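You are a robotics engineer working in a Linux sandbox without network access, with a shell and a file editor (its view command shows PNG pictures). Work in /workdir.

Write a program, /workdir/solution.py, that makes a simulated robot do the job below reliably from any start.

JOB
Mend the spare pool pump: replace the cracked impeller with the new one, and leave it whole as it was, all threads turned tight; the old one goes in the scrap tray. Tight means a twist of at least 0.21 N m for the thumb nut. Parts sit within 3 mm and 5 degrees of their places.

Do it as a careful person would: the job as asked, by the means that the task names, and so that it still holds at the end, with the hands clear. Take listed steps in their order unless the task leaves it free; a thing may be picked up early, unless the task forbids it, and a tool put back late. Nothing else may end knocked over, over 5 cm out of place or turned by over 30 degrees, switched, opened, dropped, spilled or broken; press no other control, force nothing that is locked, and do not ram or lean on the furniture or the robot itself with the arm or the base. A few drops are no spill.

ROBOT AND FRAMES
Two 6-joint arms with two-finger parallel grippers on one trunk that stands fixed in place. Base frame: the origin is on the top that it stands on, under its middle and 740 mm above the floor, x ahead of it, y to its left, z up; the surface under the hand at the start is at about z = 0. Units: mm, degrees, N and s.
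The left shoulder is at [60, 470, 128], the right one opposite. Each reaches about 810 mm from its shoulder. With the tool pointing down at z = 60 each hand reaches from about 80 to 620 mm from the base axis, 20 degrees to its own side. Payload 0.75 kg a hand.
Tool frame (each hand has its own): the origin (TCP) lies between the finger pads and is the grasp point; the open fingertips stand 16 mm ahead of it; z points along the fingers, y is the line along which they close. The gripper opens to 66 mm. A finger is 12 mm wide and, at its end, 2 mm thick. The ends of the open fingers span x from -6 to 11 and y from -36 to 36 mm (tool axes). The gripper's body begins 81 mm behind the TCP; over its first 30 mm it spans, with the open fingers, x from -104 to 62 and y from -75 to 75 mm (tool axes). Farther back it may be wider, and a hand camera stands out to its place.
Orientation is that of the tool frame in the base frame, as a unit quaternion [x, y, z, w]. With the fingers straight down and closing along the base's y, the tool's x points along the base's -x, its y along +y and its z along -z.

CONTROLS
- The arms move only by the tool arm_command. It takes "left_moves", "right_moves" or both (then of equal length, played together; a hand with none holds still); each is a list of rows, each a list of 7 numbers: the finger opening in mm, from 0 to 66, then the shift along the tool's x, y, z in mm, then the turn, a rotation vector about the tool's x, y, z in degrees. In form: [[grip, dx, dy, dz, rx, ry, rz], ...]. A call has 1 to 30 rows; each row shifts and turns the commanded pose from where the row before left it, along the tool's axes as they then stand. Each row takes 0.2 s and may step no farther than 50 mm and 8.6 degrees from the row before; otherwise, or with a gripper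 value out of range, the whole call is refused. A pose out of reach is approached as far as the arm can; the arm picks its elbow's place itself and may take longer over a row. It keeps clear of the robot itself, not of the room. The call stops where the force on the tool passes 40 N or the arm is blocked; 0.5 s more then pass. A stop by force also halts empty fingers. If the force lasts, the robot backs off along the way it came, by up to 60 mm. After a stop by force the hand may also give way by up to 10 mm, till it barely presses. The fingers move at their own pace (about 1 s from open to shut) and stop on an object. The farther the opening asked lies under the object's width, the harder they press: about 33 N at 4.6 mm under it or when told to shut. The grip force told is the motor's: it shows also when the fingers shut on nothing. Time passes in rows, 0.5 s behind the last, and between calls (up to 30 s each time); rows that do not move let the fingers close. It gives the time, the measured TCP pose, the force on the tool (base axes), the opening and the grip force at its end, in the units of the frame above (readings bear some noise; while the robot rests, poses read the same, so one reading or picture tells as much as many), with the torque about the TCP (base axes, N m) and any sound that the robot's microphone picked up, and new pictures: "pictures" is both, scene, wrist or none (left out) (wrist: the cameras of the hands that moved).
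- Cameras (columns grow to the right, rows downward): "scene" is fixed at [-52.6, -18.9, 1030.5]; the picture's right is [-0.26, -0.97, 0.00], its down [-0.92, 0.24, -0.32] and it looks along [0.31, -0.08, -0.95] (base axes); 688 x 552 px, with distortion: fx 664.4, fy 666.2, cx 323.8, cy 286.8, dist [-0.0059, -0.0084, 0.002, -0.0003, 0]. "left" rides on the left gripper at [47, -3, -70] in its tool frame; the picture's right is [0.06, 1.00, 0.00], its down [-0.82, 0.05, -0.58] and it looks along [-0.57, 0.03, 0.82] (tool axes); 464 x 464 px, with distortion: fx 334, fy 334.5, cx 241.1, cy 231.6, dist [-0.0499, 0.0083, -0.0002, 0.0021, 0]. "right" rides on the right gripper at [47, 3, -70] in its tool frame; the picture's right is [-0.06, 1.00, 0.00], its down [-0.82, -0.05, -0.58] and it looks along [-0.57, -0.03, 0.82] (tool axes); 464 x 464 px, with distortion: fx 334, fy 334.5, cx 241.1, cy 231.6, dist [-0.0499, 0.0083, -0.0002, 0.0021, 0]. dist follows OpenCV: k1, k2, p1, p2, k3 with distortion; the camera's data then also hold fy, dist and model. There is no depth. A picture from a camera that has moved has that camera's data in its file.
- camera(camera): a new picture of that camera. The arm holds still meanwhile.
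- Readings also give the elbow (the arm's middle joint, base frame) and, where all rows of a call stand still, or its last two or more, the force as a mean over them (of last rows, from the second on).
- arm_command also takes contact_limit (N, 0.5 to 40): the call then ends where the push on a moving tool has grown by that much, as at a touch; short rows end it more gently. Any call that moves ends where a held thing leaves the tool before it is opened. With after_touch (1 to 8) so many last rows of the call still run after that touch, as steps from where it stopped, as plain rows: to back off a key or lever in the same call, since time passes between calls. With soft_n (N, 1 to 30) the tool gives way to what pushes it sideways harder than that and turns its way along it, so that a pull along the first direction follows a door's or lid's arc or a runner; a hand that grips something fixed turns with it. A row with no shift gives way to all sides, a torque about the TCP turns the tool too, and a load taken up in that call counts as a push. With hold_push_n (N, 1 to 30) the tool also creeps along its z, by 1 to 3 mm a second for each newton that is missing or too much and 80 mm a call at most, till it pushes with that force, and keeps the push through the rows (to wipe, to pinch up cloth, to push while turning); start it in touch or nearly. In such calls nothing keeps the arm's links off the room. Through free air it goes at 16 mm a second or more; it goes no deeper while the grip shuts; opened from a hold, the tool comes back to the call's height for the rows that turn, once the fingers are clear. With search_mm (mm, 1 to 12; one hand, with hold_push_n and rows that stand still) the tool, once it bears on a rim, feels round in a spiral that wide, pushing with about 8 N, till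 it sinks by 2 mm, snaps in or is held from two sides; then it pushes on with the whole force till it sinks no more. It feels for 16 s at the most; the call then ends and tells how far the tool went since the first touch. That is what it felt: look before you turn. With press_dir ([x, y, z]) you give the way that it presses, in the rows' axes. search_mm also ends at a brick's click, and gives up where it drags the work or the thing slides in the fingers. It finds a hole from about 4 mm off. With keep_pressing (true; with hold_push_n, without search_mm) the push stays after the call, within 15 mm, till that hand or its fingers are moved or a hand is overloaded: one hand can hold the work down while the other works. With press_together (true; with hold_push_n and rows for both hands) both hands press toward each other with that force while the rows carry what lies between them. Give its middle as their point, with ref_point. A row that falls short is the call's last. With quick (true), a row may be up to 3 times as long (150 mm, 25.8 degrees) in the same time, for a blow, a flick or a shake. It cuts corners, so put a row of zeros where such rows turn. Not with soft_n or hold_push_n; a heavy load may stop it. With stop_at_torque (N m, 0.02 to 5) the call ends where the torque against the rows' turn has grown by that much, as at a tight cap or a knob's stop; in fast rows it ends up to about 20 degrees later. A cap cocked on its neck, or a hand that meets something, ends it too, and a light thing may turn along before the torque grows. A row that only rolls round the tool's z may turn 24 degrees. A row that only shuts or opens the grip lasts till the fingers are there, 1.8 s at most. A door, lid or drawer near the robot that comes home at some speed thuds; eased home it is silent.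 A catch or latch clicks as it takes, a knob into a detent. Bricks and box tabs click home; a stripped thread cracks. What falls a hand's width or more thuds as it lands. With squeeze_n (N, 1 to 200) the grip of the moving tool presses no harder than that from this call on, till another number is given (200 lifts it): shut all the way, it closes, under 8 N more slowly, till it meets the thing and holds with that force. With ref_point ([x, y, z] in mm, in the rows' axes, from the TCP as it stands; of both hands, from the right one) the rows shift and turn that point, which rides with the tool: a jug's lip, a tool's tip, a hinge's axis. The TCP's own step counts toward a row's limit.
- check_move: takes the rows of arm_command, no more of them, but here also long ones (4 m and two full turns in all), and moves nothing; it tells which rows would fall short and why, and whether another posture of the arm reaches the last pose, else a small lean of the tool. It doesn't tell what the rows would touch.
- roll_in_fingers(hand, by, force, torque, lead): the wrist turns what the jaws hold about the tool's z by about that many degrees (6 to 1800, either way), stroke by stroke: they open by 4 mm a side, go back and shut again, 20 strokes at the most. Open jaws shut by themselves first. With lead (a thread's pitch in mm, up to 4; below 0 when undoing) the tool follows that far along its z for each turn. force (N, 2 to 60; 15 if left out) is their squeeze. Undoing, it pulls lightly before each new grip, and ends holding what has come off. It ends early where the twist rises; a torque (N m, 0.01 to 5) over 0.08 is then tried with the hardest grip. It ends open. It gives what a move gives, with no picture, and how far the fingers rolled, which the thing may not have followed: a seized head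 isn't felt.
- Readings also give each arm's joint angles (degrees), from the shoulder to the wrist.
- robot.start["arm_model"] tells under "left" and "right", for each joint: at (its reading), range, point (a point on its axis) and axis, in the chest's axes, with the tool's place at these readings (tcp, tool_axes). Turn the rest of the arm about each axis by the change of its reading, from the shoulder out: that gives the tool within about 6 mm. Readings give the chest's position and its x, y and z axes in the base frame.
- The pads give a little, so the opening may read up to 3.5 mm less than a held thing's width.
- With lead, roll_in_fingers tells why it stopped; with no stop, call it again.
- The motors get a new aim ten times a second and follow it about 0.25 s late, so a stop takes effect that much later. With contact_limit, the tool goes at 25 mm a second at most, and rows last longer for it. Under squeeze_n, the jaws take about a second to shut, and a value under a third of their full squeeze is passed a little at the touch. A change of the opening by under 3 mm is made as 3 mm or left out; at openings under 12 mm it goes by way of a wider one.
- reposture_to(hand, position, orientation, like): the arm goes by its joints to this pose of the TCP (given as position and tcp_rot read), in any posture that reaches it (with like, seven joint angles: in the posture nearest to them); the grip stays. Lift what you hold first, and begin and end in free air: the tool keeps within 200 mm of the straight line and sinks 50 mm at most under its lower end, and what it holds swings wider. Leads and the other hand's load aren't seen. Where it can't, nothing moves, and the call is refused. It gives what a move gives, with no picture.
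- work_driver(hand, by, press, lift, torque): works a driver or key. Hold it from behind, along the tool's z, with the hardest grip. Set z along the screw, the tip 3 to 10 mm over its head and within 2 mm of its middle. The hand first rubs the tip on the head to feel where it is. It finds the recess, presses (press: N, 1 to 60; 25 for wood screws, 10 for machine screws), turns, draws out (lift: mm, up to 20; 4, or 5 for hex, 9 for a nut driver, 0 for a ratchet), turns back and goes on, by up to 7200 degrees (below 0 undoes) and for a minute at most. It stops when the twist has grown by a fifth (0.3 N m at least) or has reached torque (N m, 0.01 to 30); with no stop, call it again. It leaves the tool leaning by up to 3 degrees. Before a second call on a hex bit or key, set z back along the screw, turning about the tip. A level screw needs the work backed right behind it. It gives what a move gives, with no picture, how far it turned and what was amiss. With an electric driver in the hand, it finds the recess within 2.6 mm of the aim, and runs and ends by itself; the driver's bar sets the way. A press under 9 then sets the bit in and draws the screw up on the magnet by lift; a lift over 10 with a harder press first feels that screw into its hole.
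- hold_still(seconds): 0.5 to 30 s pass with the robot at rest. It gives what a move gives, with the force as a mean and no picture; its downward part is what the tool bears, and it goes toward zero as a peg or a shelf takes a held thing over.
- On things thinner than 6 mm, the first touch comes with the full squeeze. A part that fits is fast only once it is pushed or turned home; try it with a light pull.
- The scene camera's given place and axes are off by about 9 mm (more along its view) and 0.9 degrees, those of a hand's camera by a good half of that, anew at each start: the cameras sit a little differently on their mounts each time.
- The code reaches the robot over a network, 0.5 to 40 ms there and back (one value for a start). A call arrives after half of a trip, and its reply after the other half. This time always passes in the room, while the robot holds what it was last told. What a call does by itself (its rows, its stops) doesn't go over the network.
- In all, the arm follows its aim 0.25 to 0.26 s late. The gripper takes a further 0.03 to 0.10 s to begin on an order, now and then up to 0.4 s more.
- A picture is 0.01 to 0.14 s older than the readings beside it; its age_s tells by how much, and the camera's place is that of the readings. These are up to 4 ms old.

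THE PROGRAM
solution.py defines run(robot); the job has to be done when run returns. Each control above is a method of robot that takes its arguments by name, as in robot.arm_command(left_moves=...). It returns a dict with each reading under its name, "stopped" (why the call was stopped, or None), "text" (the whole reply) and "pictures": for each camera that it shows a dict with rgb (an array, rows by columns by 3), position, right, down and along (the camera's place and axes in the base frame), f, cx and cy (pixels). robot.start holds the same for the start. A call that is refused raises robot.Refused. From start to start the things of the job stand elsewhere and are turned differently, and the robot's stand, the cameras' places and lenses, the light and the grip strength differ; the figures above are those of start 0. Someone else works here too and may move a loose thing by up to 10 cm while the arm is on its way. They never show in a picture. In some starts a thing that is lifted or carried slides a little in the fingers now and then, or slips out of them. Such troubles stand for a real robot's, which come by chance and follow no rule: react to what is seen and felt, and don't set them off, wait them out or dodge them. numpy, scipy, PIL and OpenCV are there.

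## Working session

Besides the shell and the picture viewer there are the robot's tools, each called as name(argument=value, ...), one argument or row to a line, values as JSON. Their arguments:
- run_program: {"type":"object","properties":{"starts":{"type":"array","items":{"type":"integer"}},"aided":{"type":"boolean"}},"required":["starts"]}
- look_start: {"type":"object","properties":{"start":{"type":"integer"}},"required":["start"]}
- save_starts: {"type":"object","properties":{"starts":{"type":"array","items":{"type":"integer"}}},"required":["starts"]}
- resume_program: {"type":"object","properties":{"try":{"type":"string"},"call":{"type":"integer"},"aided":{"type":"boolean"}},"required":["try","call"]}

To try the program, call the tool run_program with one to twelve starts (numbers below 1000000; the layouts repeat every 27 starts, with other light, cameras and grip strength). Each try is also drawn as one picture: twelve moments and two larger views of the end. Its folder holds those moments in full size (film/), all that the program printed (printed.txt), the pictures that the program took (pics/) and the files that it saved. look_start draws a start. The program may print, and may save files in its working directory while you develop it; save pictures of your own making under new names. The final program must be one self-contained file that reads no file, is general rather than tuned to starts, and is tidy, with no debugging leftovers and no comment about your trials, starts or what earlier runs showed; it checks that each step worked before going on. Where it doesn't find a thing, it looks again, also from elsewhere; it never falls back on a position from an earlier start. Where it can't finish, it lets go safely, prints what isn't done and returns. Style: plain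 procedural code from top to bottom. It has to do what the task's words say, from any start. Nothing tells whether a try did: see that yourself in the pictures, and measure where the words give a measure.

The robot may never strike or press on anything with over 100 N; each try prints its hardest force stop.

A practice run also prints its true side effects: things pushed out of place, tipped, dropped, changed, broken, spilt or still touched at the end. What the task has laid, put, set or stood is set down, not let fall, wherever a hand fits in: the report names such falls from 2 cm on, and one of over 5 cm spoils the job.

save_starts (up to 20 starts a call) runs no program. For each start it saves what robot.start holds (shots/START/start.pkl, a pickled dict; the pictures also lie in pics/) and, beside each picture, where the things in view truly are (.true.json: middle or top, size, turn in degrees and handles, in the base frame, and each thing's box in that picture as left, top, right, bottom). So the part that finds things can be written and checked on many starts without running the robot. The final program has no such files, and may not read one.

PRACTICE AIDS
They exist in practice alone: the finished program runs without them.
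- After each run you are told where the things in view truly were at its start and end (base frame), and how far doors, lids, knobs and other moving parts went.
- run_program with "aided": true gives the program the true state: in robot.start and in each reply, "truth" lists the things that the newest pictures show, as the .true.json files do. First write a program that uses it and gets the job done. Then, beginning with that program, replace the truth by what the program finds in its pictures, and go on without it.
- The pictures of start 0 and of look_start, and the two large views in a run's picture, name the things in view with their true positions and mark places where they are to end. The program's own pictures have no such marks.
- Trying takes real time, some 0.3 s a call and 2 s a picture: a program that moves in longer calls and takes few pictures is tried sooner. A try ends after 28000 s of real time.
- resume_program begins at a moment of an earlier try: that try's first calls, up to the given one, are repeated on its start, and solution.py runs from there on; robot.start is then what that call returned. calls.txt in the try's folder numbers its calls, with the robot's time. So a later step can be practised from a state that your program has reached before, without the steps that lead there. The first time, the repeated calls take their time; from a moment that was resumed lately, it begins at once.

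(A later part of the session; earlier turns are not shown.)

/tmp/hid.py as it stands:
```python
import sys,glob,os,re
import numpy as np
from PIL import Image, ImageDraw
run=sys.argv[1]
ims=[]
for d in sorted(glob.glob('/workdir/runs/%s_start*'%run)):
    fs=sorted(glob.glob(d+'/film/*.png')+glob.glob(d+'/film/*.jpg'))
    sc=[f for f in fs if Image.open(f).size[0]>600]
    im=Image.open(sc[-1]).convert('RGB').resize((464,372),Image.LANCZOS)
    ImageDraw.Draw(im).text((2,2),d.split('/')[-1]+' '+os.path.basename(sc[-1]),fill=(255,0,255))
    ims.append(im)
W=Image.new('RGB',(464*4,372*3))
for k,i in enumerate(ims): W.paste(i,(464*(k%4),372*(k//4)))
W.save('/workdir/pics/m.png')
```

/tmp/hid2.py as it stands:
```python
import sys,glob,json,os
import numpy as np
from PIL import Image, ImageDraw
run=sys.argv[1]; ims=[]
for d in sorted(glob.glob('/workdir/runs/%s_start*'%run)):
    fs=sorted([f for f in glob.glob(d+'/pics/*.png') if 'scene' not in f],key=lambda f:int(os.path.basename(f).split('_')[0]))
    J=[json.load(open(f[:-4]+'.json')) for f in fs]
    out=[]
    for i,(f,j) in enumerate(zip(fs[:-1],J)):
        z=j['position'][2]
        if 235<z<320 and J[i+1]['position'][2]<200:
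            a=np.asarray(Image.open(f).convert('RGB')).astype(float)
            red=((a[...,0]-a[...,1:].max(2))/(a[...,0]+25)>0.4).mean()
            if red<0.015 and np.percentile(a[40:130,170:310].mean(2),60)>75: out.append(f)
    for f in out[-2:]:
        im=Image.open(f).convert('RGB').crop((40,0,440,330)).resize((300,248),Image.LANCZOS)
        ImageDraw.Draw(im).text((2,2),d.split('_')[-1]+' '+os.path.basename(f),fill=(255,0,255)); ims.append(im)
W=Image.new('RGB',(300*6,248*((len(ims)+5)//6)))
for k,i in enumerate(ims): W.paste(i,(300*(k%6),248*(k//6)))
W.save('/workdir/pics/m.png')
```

run_program(
  starts=[93,94,95,96,97,98,99,100,101,102,103,104],
)

```text
start 93: the program ran to its end; ended at 1749 s after 963 calls; force stops 0; side effects: none; picture: runs/070_start93/film.png
truly, at the start (base frame, mm): new impeller middle [213.0, -21.0, 16.0], turned 158.0 degrees; pump housing middle [370.0, 71.0, 181.0], turned -90.0 degrees; thumb nut middle [338.0, 116.0, 202.0], turned -90.0 degrees; thumb nut middle [429.0, 116.0, 202.0], turned -90.0 degrees; thumb nut middle [338.0, 25.0, 202.0], turned -90.0 degrees; thumb nut middle [429.0, 25.0, 202.0], turned -90.0 degrees; spare scrap top [363.0, -279.0, 4.0], turned -90.0 degrees; scrap tray middle [363.0, -279.0, 15.0], turned -90.0 degrees; leaflet middle [583.0, -225.0, 133.0], turned -88.0 degrees
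truly, at the end (base frame, mm): pump housing middle [370.0, 71.0, 181.0], turned -90.0 degrees; thumb nut middle [338.0, 116.0, 202.0], turned 9.0 degrees; thumb nut middle [429.0, 116.0, 202.0], turned -12.0 degrees; thumb nut middle [338.0, 25.0, 202.0], turned 36.0 degrees; thumb nut middle [429.0, 25.0, 202.0], turned 48.0 degrees; cracked impeller middle [363.0, -284.0, 20.0], turned -122.0 degrees; spare scrap top [363.0, -279.0, 4.0], turned -90.0 degrees; scrap tray middle [363.0, -279.0, 15.0], turned -90.0 degrees; leaflet middle [583.0, -225.0, 133.0], turned -88.0 degrees
Mishap: the new impeller isn't in its seat.
The first nut is tight, at about 0.44 N m.
The third nut is tight, at about 0.45 N m.
The second nut is tight, at about 0.48 N m.
The fourth nut is tight, at about 0.44 N m.
The pump is mended.

start 94: the program ran to its end; ended at 1502 s after 869 calls; force stops 0; side effects: none; picture: runs/070_start94/film.png
truly, at the start (base frame, mm): new impeller middle [266.0, -64.0, 16.0], turned -144.0 degrees; pump diffuser middle [348.0, 106.0, 161.0], turned -90.0 degrees; pump housing middle [334.0, 106.0, 181.0], turned -90.0 degrees; thumb nut middle [303.0, 152.0, 202.0], turned -90.0 degrees; thumb nut middle [394.0, 152.0, 202.0], turned -90.0 degrees; thumb nut middle [303.0, 61.0, 202.0], turned -90.0 degrees; thumb nut middle [394.0, 61.0, 202.0], turned -90.0 degrees; spare scrap top [328.0, -244.0, 4.0], turned -90.0 degrees; scrap tray middle [328.0, -244.0, 15.0], turned -90.0 degrees
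truly, at the end (base frame, mm): pump diffuser middle [348.0, 107.0, 161.0], turned -90.0 degrees; pump housing middle [334.0, 107.0, 181.0], turned -91.0 degrees; thumb nut middle [303.0, 152.0, 202.0], turned 23.0 degrees; thumb nut middle [394.0, 152.0, 202.0], turned 5.0 degrees; thumb nut middle [303.0, 61.0, 202.0], turned 18.0 degrees; thumb nut middle [394.0, 61.0, 202.0], turned 43.0 degrees; cracked impeller middle [329.0, -247.0, 20.0], turned 116.0 degrees; spare scrap top [328.0, -244.0, 4.0], turned -90.0 degrees; scrap tray middle [328.0, -244.0, 15.0], turned -90.0 degrees
The first nut is tight, at about 0.42 N m.
The third nut is tight, at about 0.44 N m.
The second nut is tight, at about 0.47 N m.
The fourth nut is tight, at about 0.41 N m.
The pump is mended.

start 95: the program ran to its end; ended at 1340 s after 833 calls; force stops 0; side effects: none; picture: runs/070_start95/film.png
truly, at the start (base frame, mm): new impeller middle [134.0, -35.0, 16.0], turned 39.0 degrees; pump diffuser middle [277.0, 106.0, 161.0], turned -90.0 degrees; pump housing middle [264.0, 106.0, 181.0], turned -90.0 degrees; thumb nut middle [232.0, 152.0, 202.0], turned -90.0 degrees; thumb nut middle [323.0, 152.0, 202.0], turned -90.0 degrees; thumb nut middle [232.0, 61.0, 202.0], turned -90.0 degrees; thumb nut middle [323.0, 61.0, 202.0], turned -90.0 degrees; cracked impeller middle [277.0, 106.0, 158.0], turned -90.0 degrees; spare scrap top [257.0, -244.0, 4.0], turned -90.0 degrees; scrap tray middle [257.0, -244.0, 15.0], turned -90.0 degrees; leaflet middle [474.0, -154.0, 133.0], turned -102.0 degrees
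truly, at the end (base frame, mm): pump diffuser middle [278.0, 107.0, 161.0], turned -89.0 degrees; pump housing middle [263.0, 107.0, 181.0], turned -90.0 degrees; thumb nut middle [232.0, 152.0, 202.0], turned 92.0 degrees; thumb nut middle [323.0, 152.0, 202.0], turned 6.0 degrees; thumb nut middle [232.0, 61.0, 202.0], turned 3.0 degrees; thumb nut middle [323.0, 61.0, 202.0], turned 8.0 degrees; cracked impeller middle [257.0, -244.0, 20.0], turned 52.0 degrees; spare scrap top [257.0, -244.0, 4.0], turned -90.0 degrees; scrap tray middle [257.0, -244.0, 15.0], turned -90.0 degrees; leaflet middle [474.0, -154.0, 133.0], turned -102.0 degrees
The first nut is tight, at about 0.49 N m.
The third nut is tight, at about 0.38 N m.
The second nut is tight, at about 0.41 N m.
The fourth nut is tight, at about 0.43 N m.
The pump is mended.

start 96: the program ran to its end; ended at 1777 s after 978 calls; force stops 0; side effects: none; picture: runs/070_start96/film.png
truly, at the start (base frame, mm): new impeller middle [196.0, -232.0, 16.0], turned 142.0 degrees; pump housing middle [334.0, -35.0, 181.0], turned -90.0 degrees; thumb nut middle [303.0, 10.0, 202.0], turned -90.0 degrees; thumb nut middle [394.0, 10.0, 202.0], turned -90.0 degrees; thumb nut middle [303.0, -81.0, 202.0], turned -90.0 degrees; thumb nut middle [394.0, -81.0, 202.0], turned -90.0 degrees; spare scrap top [328.0, -385.0, 4.0], turned -90.0 degrees; scrap tray middle [328.0, -385.0, 15.0], turned -90.0 degrees; leaflet middle [578.0, -341.0, 133.0], turned -98.0 degrees
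truly, at the end (base frame, mm): pump housing middle [334.0, -36.0, 181.0], turned -90.0 degrees; thumb nut middle [303.0, 10.0, 202.0], turned -57.0 degrees; thumb nut middle [394.0, 10.0, 202.0], turned -62.0 degrees; thumb nut middle [303.0, -81.0, 202.0], turned -9.0 degrees; thumb nut middle [394.0, -81.0, 202.0], turned -44.0 degrees; cracked impeller middle [328.0, -387.0, 20.0], turned -124.0 degrees; spare scrap top [328.0, -385.0, 4.0], turned -90.0 degrees; scrap tray middle [328.0, -385.0, 15.0], turned -90.0 degrees; leaflet middle [578.0, -341.0, 133.0], turned -98.0 degrees
Mishap: the new impeller isn't where it was.
The first nut is tight, at about 0.43 N m.
The third nut is tight, at about 0.46 N m.
The second nut is tight, at about 0.55 N m.
The fourth nut is tight, at about 0.45 N m.
The pump is mended.

start 97: the program ran to its end; ended at 1827 s after 1055 calls; force stops 0; side effects: none; picture: runs/070_start97/film.png
truly, at the start (base frame, mm): new impeller middle [193.0, -25.0, 16.0], turned 27.0 degrees; pump housing middle [334.0, -35.0, 181.0], turned -90.0 degrees; thumb nut middle [303.0, 10.0, 202.0], turned -90.0 degrees; thumb nut middle [394.0, 10.0, 202.0], turned -90.0 degrees; thumb nut middle [303.0, -81.0, 202.0], turned -90.0 degrees; thumb nut middle [394.0, -81.0, 202.0], turned -90.0 degrees; spare scrap top [328.0, -385.0, 4.0], turned -90.0 degrees; scrap tray middle [328.0, -385.0, 15.0], turned -90.0 degrees; leaflet middle [588.0, -332.0, 133.0], turned -97.0 degrees
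truly, at the end (base frame, mm): pump housing middle [334.0, -36.0, 181.0], turned -90.0 degrees; thumb nut middle [303.0, 10.0, 202.0], turned -32.0 degrees; thumb nut middle [394.0, 10.0, 202.0], turned -67.0 degrees; thumb nut middle [303.0, -81.0, 202.0], turned -16.0 degrees; thumb nut middle [394.0, -81.0, 202.0], turned -28.0 degrees; cracked impeller middle [329.0, -383.0, 20.0], turned -7.0 degrees; spare scrap top [328.0, -385.0, 4.0], turned -90.0 degrees; scrap tray middle [328.0, -385.0, 15.0], turned -90.0 degrees; leaflet middle [588.0, -332.0, 133.0], turned -97.0 degrees
Mishap: the new impeller isn't where it was.
The first nut is tight, at about 0.42 N m.
The third nut is tight, at about 0.46 N m.
The second nut is tight, at about 0.45 N m.
The fourth nut is tight, at about 0.39 N m.
The pump is mended.

start 98: the program ran to its end; ended at 1702 s after 1066 calls; force stops 0; side effects: none; picture: runs/070_start98/film.png
truly, at the start (base frame, mm): new impeller middle [186.0, -24.0, 16.0], turned 127.0 degrees; pump diffuser middle [348.0, 106.0, 161.0], turned -90.0 degrees; pump housing middle [334.0, 106.0, 181.0], turned -90.0 degrees; thumb nut middle [303.0, 152.0, 202.0], turned -90.0 degrees; thumb nut middle [394.0, 152.0, 202.0], turned -90.0 degrees; thumb nut middle [303.0, 61.0, 202.0], turned -90.0 degrees; thumb nut middle [394.0, 61.0, 202.0], turned -90.0 degrees; spare scrap top [328.0, -244.0, 4.0], turned -90.0 degrees; scrap tray middle [328.0, -244.0, 15.0], turned -90.0 degrees
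truly, at the end (base frame, mm): pump diffuser middle [348.0, 107.0, 161.0], turned -90.0 degrees; pump housing middle [333.0, 106.0, 181.0], turned -90.0 degrees; thumb nut middle [303.0, 152.0, 202.0], turned -23.0 degrees; thumb nut middle [394.0, 152.0, 202.0], turned 8.0 degrees; thumb nut middle [303.0, 61.0, 202.0], turned 7.0 degrees; thumb nut middle [394.0, 61.0, 202.0], turned -10.0 degrees; cracked impeller middle [326.0, -242.0, 20.0], turned -163.0 degrees; spare scrap top [328.0, -244.0, 4.0], turned -90.0 degrees; scrap tray middle [328.0, -244.0, 15.0], turned -90.0 degrees; leaflet middle [582.0, -205.0, 133.0], turned -92.0 degrees
The first nut is tight, at about 0.41 N m.
The third nut is tight, at about 0.43 N m.
Mishap: the second nut doesn't go in.
The second nut is tight, at about 0.42 N m.
The fourth nut is tight, at about 0.48 N m.
The pump is mended.

start 99: the program ran to its end; ended at 1583 s after 943 calls; force stops 0; side effects: none; picture: runs/070_start99/film.png
truly, at the start (base frame, mm): new impeller middle [252.0, -17.0, 16.0], turned -40.0 degrees; pump diffuser middle [348.0, 106.0, 161.0], turned -90.0 degrees; pump housing middle [334.0, 106.0, 181.0], turned -90.0 degrees; thumb nut middle [303.0, 152.0, 202.0], turned -90.0 degrees; thumb nut middle [394.0, 152.0, 202.0], turned -90.0 degrees; thumb nut middle [303.0, 61.0, 202.0], turned -90.0 degrees; thumb nut middle [394.0, 61.0, 202.0], turned -90.0 degrees; spare scrap top [328.0, -244.0, 4.0], turned -90.0 degrees; scrap tray middle [328.0, -244.0, 15.0], turned -90.0 degrees
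truly, at the end (base frame, mm): pump diffuser middle [347.0, 106.0, 161.0], turned -91.0 degrees; pump housing middle [334.0, 107.0, 181.0], turned -90.0 degrees; thumb nut middle [303.0, 152.0, 202.0], turned 32.0 degrees; thumb nut middle [394.0, 152.0, 202.0], turned 20.0 degrees; thumb nut middle [303.0, 61.0, 202.0], turned 5.0 degrees; thumb nut middle [394.0, 61.0, 202.0], turned 18.0 degrees; cracked impeller middle [329.0, -245.0, 20.0], turned 177.0 degrees; spare scrap top [328.0, -244.0, 4.0], turned -90.0 degrees; scrap tray middle [328.0, -244.0, 15.0], turned -90.0 degrees
The first nut is tight, at about 0.38 N m.
The third nut is tight, at about 0.43 N m.
The second nut is tight, at about 0.40 N m.
The fourth nut is tight, at about 0.38 N m.
The pump is mended.

start 100: the program ran to its end; ended at 1529 s after 890 calls; force stops 0; side effects: none; picture: runs/070_start100/film.png
truly, at the start (base frame, mm): new impeller middle [261.0, -7.0, 16.0], turned 4.0 degrees; pump diffuser middle [348.0, 106.0, 161.0], turned -90.0 degrees; pump housing middle [334.0, 106.0, 181.0], turned -90.0 degrees; thumb nut middle [303.0, 152.0, 202.0], turned -90.0 degrees; thumb nut middle [394.0, 152.0, 202.0], turned -90.0 degrees; thumb nut middle [303.0, 61.0, 202.0], turned -90.0 degrees; thumb nut middle [394.0, 61.0, 202.0], turned -90.0 degrees; spare scrap top [328.0, -244.0, 4.0], turned -90.0 degrees; scrap tray middle [328.0, -244.0, 15.0], turned -90.0 degrees; leaflet middle [556.0, -206.0, 133.0], turned -102.0 degrees
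truly, at the end (base frame, mm): pump diffuser middle [348.0, 106.0, 161.0], turned -90.0 degrees; pump housing middle [334.0, 107.0, 181.0], turned -90.0 degrees; thumb nut middle [303.0, 152.0, 202.0], turned 20.0 degrees; thumb nut middle [303.0, 61.0, 202.0], turned 13.0 degrees; thumb nut middle [394.0, 61.0, 202.0], turned 44.0 degrees; cracked impeller middle [326.0, -243.0, 20.0], turned -154.0 degrees; spare scrap top [328.0, -244.0, 4.0], turned -90.0 degrees; scrap tray middle [328.0, -244.0, 15.0], turned -90.0 degrees; leaflet middle [556.0, -206.0, 133.0], turned -102.0 degrees
The first nut is tight, at about 0.42 N m.
The third nut is tight, at about 0.42 N m.
The second nut is tight, at about 0.44 N m.
The fourth nut is tight, at about 0.42 N m.
The pump is mended.

start 101: the program ran to its end; ended at 1783 s after 1034 calls; force stops 0; side effects: none; picture: runs/070_start101/film.png
truly, at the start (base frame, mm): new impeller middle [234.0, -92.0, 16.0], turned -32.0 degrees; pump diffuser middle [348.0, 35.0, 161.0], turned -90.0 degrees; pump housing middle [334.0, 35.0, 181.0], turned -90.0 degrees; thumb nut middle [303.0, 81.0, 202.0], turned -90.0 degrees; thumb nut middle [394.0, 81.0, 202.0], turned -90.0 degrees; thumb nut middle [303.0, -10.0, 202.0], turned -90.0 degrees; thumb nut middle [394.0, -10.0, 202.0], turned -90.0 degrees; spare scrap top [328.0, -315.0, 4.0], turned -90.0 degrees; scrap tray middle [328.0, -315.0, 15.0], turned -90.0 degrees; leaflet middle [600.0, -273.0, 133.0], turned -92.0 degrees
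truly, at the end (base frame, mm): new impeller middle [348.0, 35.0, 158.0], turned 30.0 degrees; pump diffuser middle [348.0, 36.0, 161.0], turned -90.0 degrees; pump housing middle [333.0, 36.0, 181.0], turned -90.0 degrees; thumb nut middle [303.0, 81.0, 202.0], turned 39.0 degrees; thumb nut middle [394.0, 81.0, 202.0], turned 17.0 degrees; thumb nut middle [303.0, -10.0, 202.0], turned 28.0 degrees; thumb nut middle [394.0, -10.0, 202.0], turned -28.0 degrees; cracked impeller middle [329.0, -315.0, 20.0], turned 177.0 degrees; spare scrap top [328.0, -315.0, 4.0], turned -90.0 degrees; scrap tray middle [328.0, -315.0, 15.0], turned -90.0 degrees; leaflet middle [600.0, -273.0, 133.0], turned -92.0 degrees
Mishap: the diffuser isn't in its seat.
The first nut is tight, at about 0.40 N m.
The third nut is tight, at about 0.41 N m.
Mishap: the second nut sits askew in the fingers.
The second nut is tight, at about 0.46 N m.
The fourth nut is tight, at about 0.44 N m.
The pump is mended.

start 102: the program ran to its end; ended at 1920 s after 1210 calls; force stops 0; side effects: none; picture: runs/070_start102/film.png
truly, at the start (base frame, mm): new impeller middle [187.0, -127.0, 16.0], turned -74.0 degrees; pump housing middle [264.0, 35.0, 181.0], turned -90.0 degrees; thumb nut middle [232.0, 81.0, 202.0], turned -90.0 degrees; thumb nut middle [323.0, 81.0, 202.0], turned -90.0 degrees; thumb nut middle [232.0, -10.0, 202.0], turned -90.0 degrees; thumb nut middle [323.0, -10.0, 202.0], turned -90.0 degrees; spare scrap top [257.0, -315.0, 4.0], turned -90.0 degrees; leaflet middle [496.0, -283.0, 133.0], turned -86.0 degrees; scrap tray middle [257.0, -315.0, 15.0], turned -90.0 degrees
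truly, at the end (base frame, mm): pump diffuser middle [277.0, 36.0, 161.0], turned -90.0 degrees; pump housing middle [263.0, 36.0, 181.0], turned -90.0 degrees; thumb nut middle [232.0, 81.0, 202.0], turned -38.0 degrees; thumb nut middle [323.0, 81.0, 202.0], turned -59.0 degrees; thumb nut middle [232.0, -10.0, 202.0], turned -54.0 degrees; thumb nut middle [323.0, -10.0, 202.0], turned 34.0 degrees; cracked impeller middle [263.0, -307.0, 20.0], turned 26.0 degrees; spare scrap top [257.0, -315.0, 4.0], turned -90.0 degrees; leaflet middle [496.0, -283.0, 133.0], turned -86.0 degrees; scrap tray middle [257.0, -315.0, 15.0], turned -90.0 degrees
Mishap: the old impeller doesn't come down on its place.
The first nut is tight, at about 0.37 N m.
The third nut is tight, at about 0.40 N m.
The second nut is tight, at about 0.38 N m.
Mishap: the fourth nut doesn't go in.
The fourth nut is tight, at about 0.48 N m.
The pump is mended.

start 103: the program ran to its end; ended at 1709 s after 918 calls; force stops 0; side effects: none; picture: runs/070_start103/film.png
truly, at the start (base frame, mm): new impeller middle [154.0, -252.0, 16.0], turned -21.0 degrees; pump diffuser middle [348.0, -35.0, 161.0], turned -90.0 degrees; pump housing middle [334.0, -35.0, 181.0], turned -90.0 degrees; thumb nut middle [303.0, 10.0, 202.0], turned -90.0 degrees; thumb nut middle [394.0, 10.0, 202.0], turned -90.0 degrees; thumb nut middle [303.0, -81.0, 202.0], turned -90.0 degrees; thumb nut middle [394.0, -81.0, 202.0], turned -90.0 degrees; spare scrap top [328.0, -385.0, 4.0], turned -90.0 degrees; scrap tray middle [328.0, -385.0, 15.0], turned -90.0 degrees; leaflet middle [564.0, -353.0, 133.0], turned -83.0 degrees
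truly, at the end (base frame, mm): pump diffuser middle [347.0, -36.0, 161.0], turned -90.0 degrees; pump housing middle [335.0, -35.0, 181.0], turned -90.0 degrees; thumb nut middle [303.0, 10.0, 202.0], turned -24.0 degrees; thumb nut middle [394.0, 10.0, 202.0], turned -7.0 degrees; thumb nut middle [303.0, -81.0, 202.0], turned -32.0 degrees; thumb nut middle [394.0, -81.0, 202.0], turned 4.0 degrees; cracked impeller middle [327.0, -386.0, 20.0], turned -78.0 degrees; spare scrap top [328.0, -385.0, 4.0], turned -90.0 degrees; scrap tray middle [328.0, -385.0, 15.0], turned -90.0 degrees; leaflet middle [564.0, -353.0, 133.0], turned -83.0 degrees
The first nut is tight, at about 0.44 N m.
The third nut is tight, at about 0.43 N m.
The second nut is tight, at about 0.41 N m.
The fourth nut is tight, at about 0.42 N m.
The pump is mended.

start 104: the program ran to its end; ended at 1808 s after 1005 calls; force stops 0; side effects: none; picture: runs/070_start104/film.png
truly, at the start (base frame, mm): new impeller middle [185.0, 160.0, 16.0], turned -172.0 degrees; pump diffuser middle [348.0, 35.0, 161.0], turned -90.0 degrees; pump housing middle [334.0, 35.0, 181.0], turned -90.0 degrees; thumb nut middle [303.0, 81.0, 202.0], turned -90.0 degrees; thumb nut middle [394.0, 81.0, 202.0], turned -90.0 degrees; thumb nut middle [303.0, -10.0, 202.0], turned -90.0 degrees; thumb nut middle [394.0, -10.0, 202.0], turned -90.0 degrees; cracked impeller middle [348.0, 35.0, 158.0], turned -90.0 degrees; spare scrap top [201.0, -197.0, 4.0], turned -150.0 degrees; leaflet middle [578.0, -282.0, 133.0], turned -93.0 degrees; scrap tray middle [201.0, -197.0, 15.0], turned -150.0 degrees
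truly, at the end (base frame, mm): new impeller middle [348.0, 35.0, 159.0], turned -150.0 degrees; pump diffuser middle [348.0, 36.0, 161.0], turned -90.0 degrees; pump housing middle [334.0, 35.0, 181.0], turned -90.0 degrees; thumb nut middle [303.0, 81.0, 202.0], turned -8.0 degrees; thumb nut middle [394.0, 81.0, 202.0], turned 14.0 degrees; thumb nut middle [303.0, -10.0, 202.0], turned -20.0 degrees; thumb nut middle [394.0, -10.0, 202.0], turned -53.0 degrees; cracked impeller middle [200.0, -199.0, 20.0], turned -152.0 degrees; spare scrap top [201.0, -197.0, 4.0], turned -150.0 degrees; leaflet middle [578.0, -282.0, 133.0], turned -93.0 degrees; scrap tray middle [201.0, -197.0, 15.0], turned -150.0 degrees
The first nut is tight, at about 0.39 N m.
The third nut is tight, at about 0.43 N m.
The second nut is tight, at about 0.45 N m.
The fourth nut is tight, at about 0.40 N m.
The pump is mended.
```

```bash
cd /workdir; cmp solution.py dev/bak/final_c.py && echo same; python3 /tmp/hid.py 070; cp pics/m.png pics/end070.png; python3 /tmp/hid2.py 070; cp pics/m.png pics/hid070.png
```

```text
same
```

View /workdir/pics/end070.png

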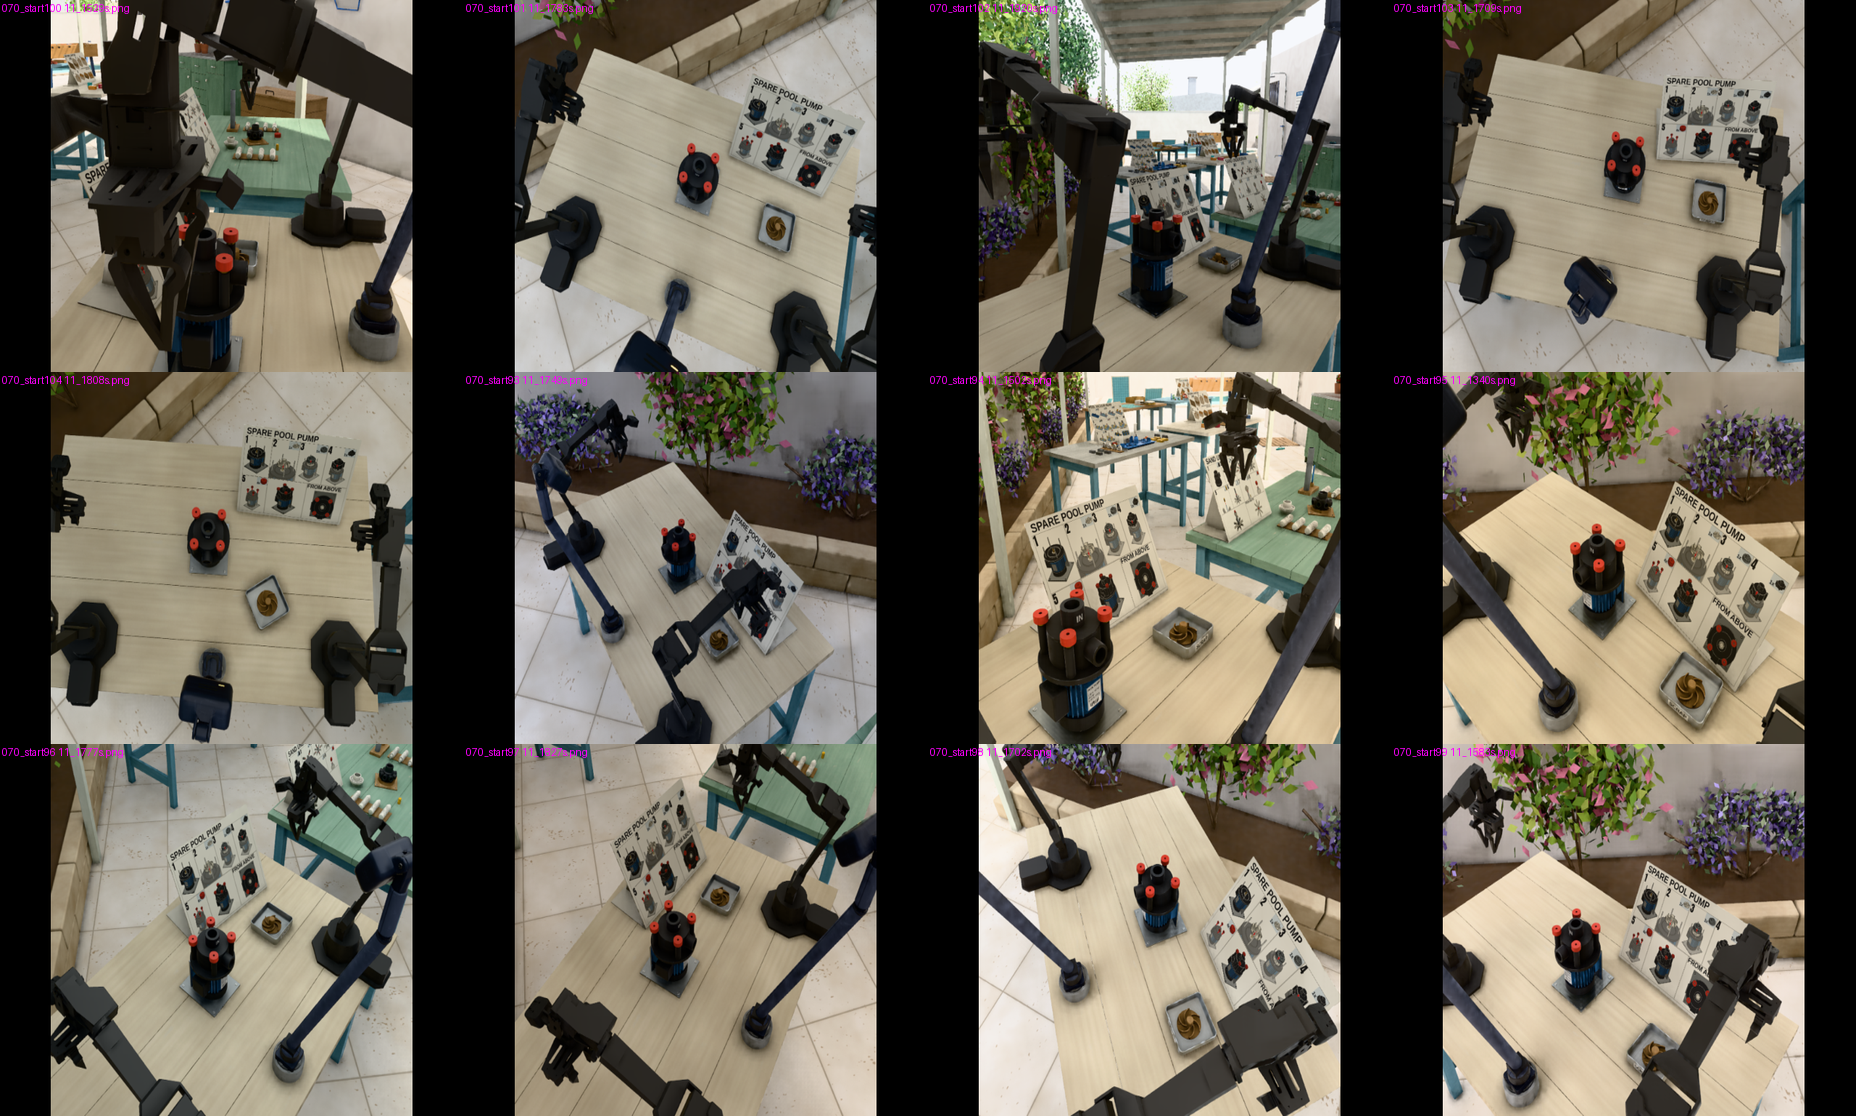

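View /workdir/pics/hid070.png

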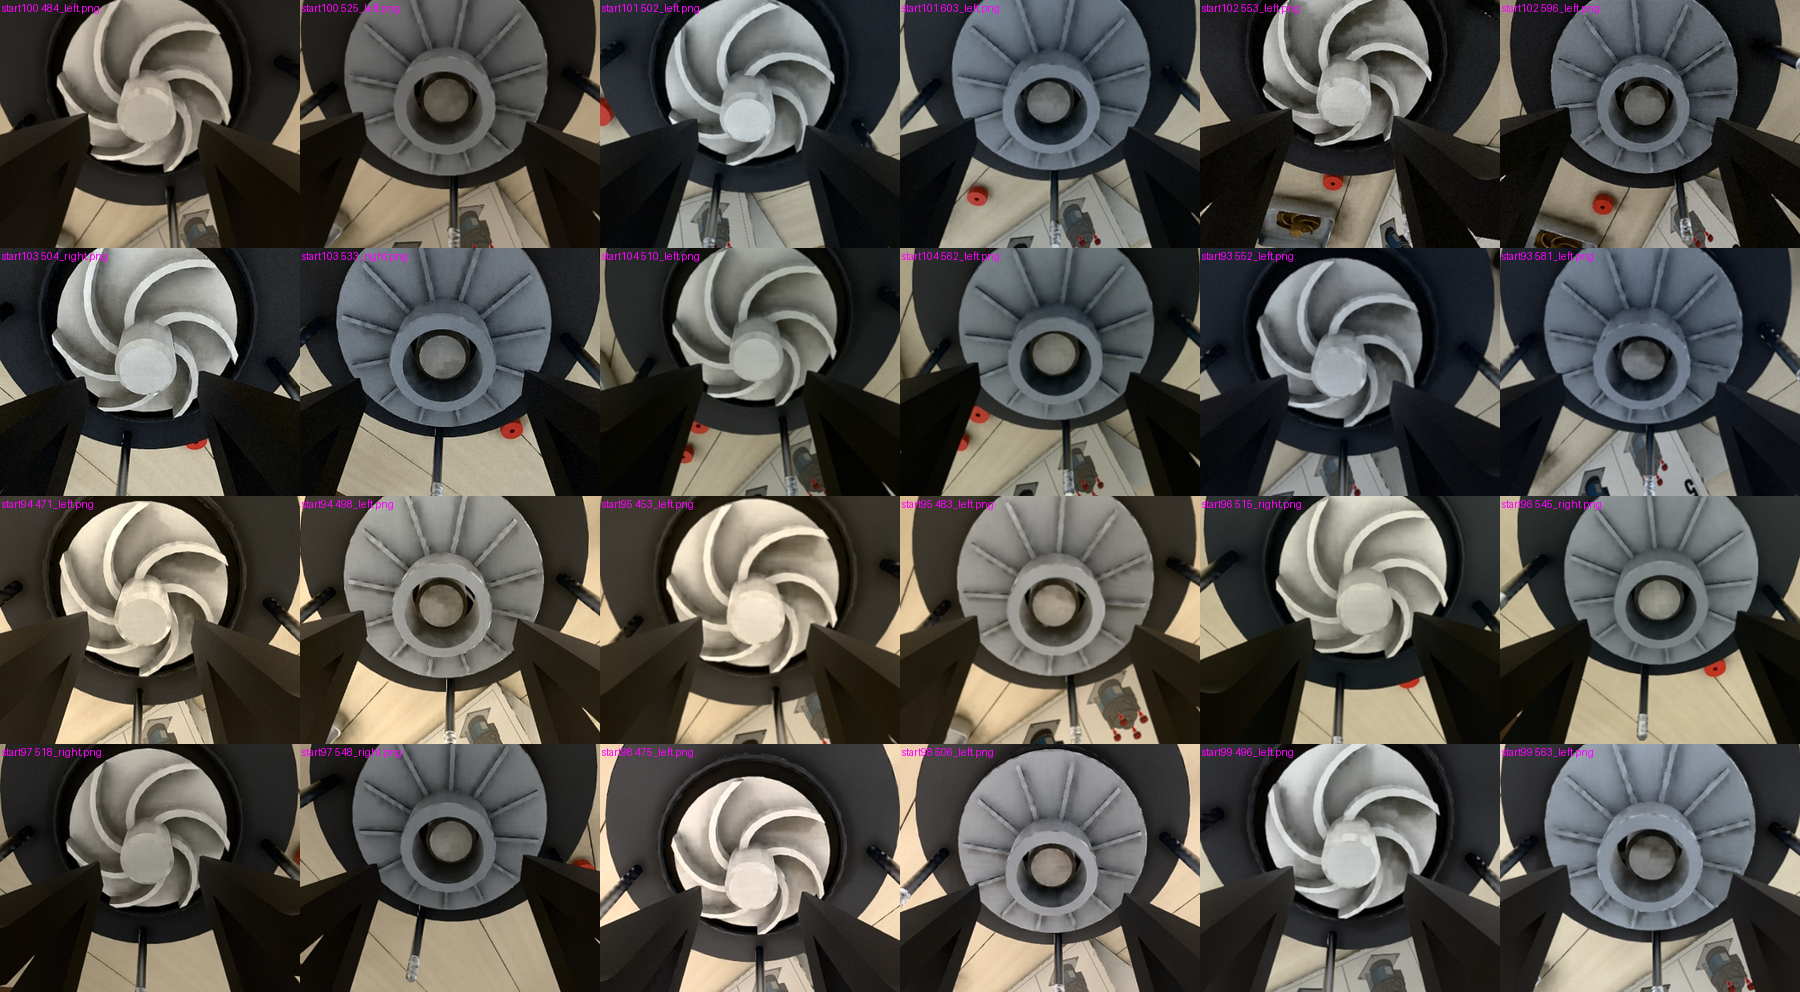

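```bash
cd /workdir/runs; for s in 98 102 101 100; do echo "== $s"; ls 070_start$s/pics/*.png | xargs -n1 basename | sort -n | awk -F_ '$1>330' | sed 's/.png//' | tr '\n' ' '; echo; done
```

```text
== 98
332_left 335_left 338_left 344_left 346_left 363_left 366_left 370_left 374_left 376_left 396_left 401_right 403_right 408_right 414_right 416_right 435_right 438_right 442_left 447_left 452_left 454_left 475_left 477_left 481_left 488_left 490_left 506_left 508_left 512_left 518_left 520_left 551_left 553_left 558_left 564_left 567_left 581_left 584_left 642_left 644_left 649_left 653_left 655_left 671_left 676_left 749_left 751_left 756_left 760_left 763_left 774_left 804_left 833_left 871_left 905_left 908_left 926_left 928_left 932_left 936_left 939_left 955_left 958_left 1019_left 1021_left 1025_left 1031_left 1033_left 1050_left 1054_left 1130_left 
== 102
332_left 351_left 353_left 358_left 362_left 364_left 382_left 384_left 388_left 391_left 393_left 404_left 407_left 426_left 430_right 435_left 440_left 446_left 449_left 467_left 471_right 476_right 482_right 484_right 501_right 505_right 509_left 513_left 519_left 521_left 536_left 553_left 555_left 559_left 565_left 567_left 583_left 596_left 598_left 603_left 608_left 610_left 641_left 643_left 648_left 651_left 653_left 671_left 674_left 735_left 738_right 743_right 750_right 752_right 759_right 775_right 779_right 894_right 897_left 901_left 907_left 910_left 928_left 931_left 1006_left 1009_right 1012_right 1015_right 1017_right 1027_right 1066_right 1094_right 1131_right 1164_right 1166_right 1184_right 1186_right 1189_right 1195_right 1197_right 1213_right 1216_right 1275_right 
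== 101
331_right 335_left 339_left 345_left 347_left 366_left 368_left 372_left 376_left 378_left 396_left 399_left 403_left 409_left 411_left 429_left 434_right 436_right 440_right 443_right 446_right 464_right 467_right 471_left 474_left 478_left 480_left 502_left 504_left 508_left 514_left 516_left 533_left 553_left 555_left 560_left 563_left 565_left 581_left 603_left 605_left 609_left 615_left 617_left 648_left 650_left 655_left 659_left 661_left 671_left 696_left 700_left 754_left 757_right 761_right 765_right 767_right 777_right 799_right 803_right 880_right 883_left 887_left 890_left 892_left 894_left 912_left 914_left 917_left 922_left 926_left 942_left 945_left 1003_left 1006_right 1011_right 1017_right 1020_right 1036_right 1039_right 1100_right 
== 100
342_left 344_left 348_left 354_left 356_left 376_left 378_left 382_left 386_left 388_left 408_left 412_right 415_right 419_right 425_right 427_right 444_right 448_right 452_left 456_left 462_left 464_left 484_left 486_left 490_left 494_left 496_left 511_left 525_left 527_left 531_left 536_left 538_left 569_left 571_left 575_left 581_left 583_left 601_left 604_left 657_left 659_left 663_left 667_left 669_left 686_left 689_left 767_left 769_left 773_left 779_left 782_left 799_left 802_left 863_left 865_left 870_left 873_left 875_left 891_left 895_left 951_left 
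```

```bash
cd /workdir; cmp solution.py dev/bak/final_c.py && echo same; wc solution.py; ls; ls -d */ | head; ls runs 2>/dev/null | tail -5
```

```text
same
 1660 10284 78687 solution.py
dev
pics
runs
shots
solution.py
start0
dev/
pics/
runs/
shots/
start0/
070_start95
070_start96
070_start97
070_start98
070_start99
```

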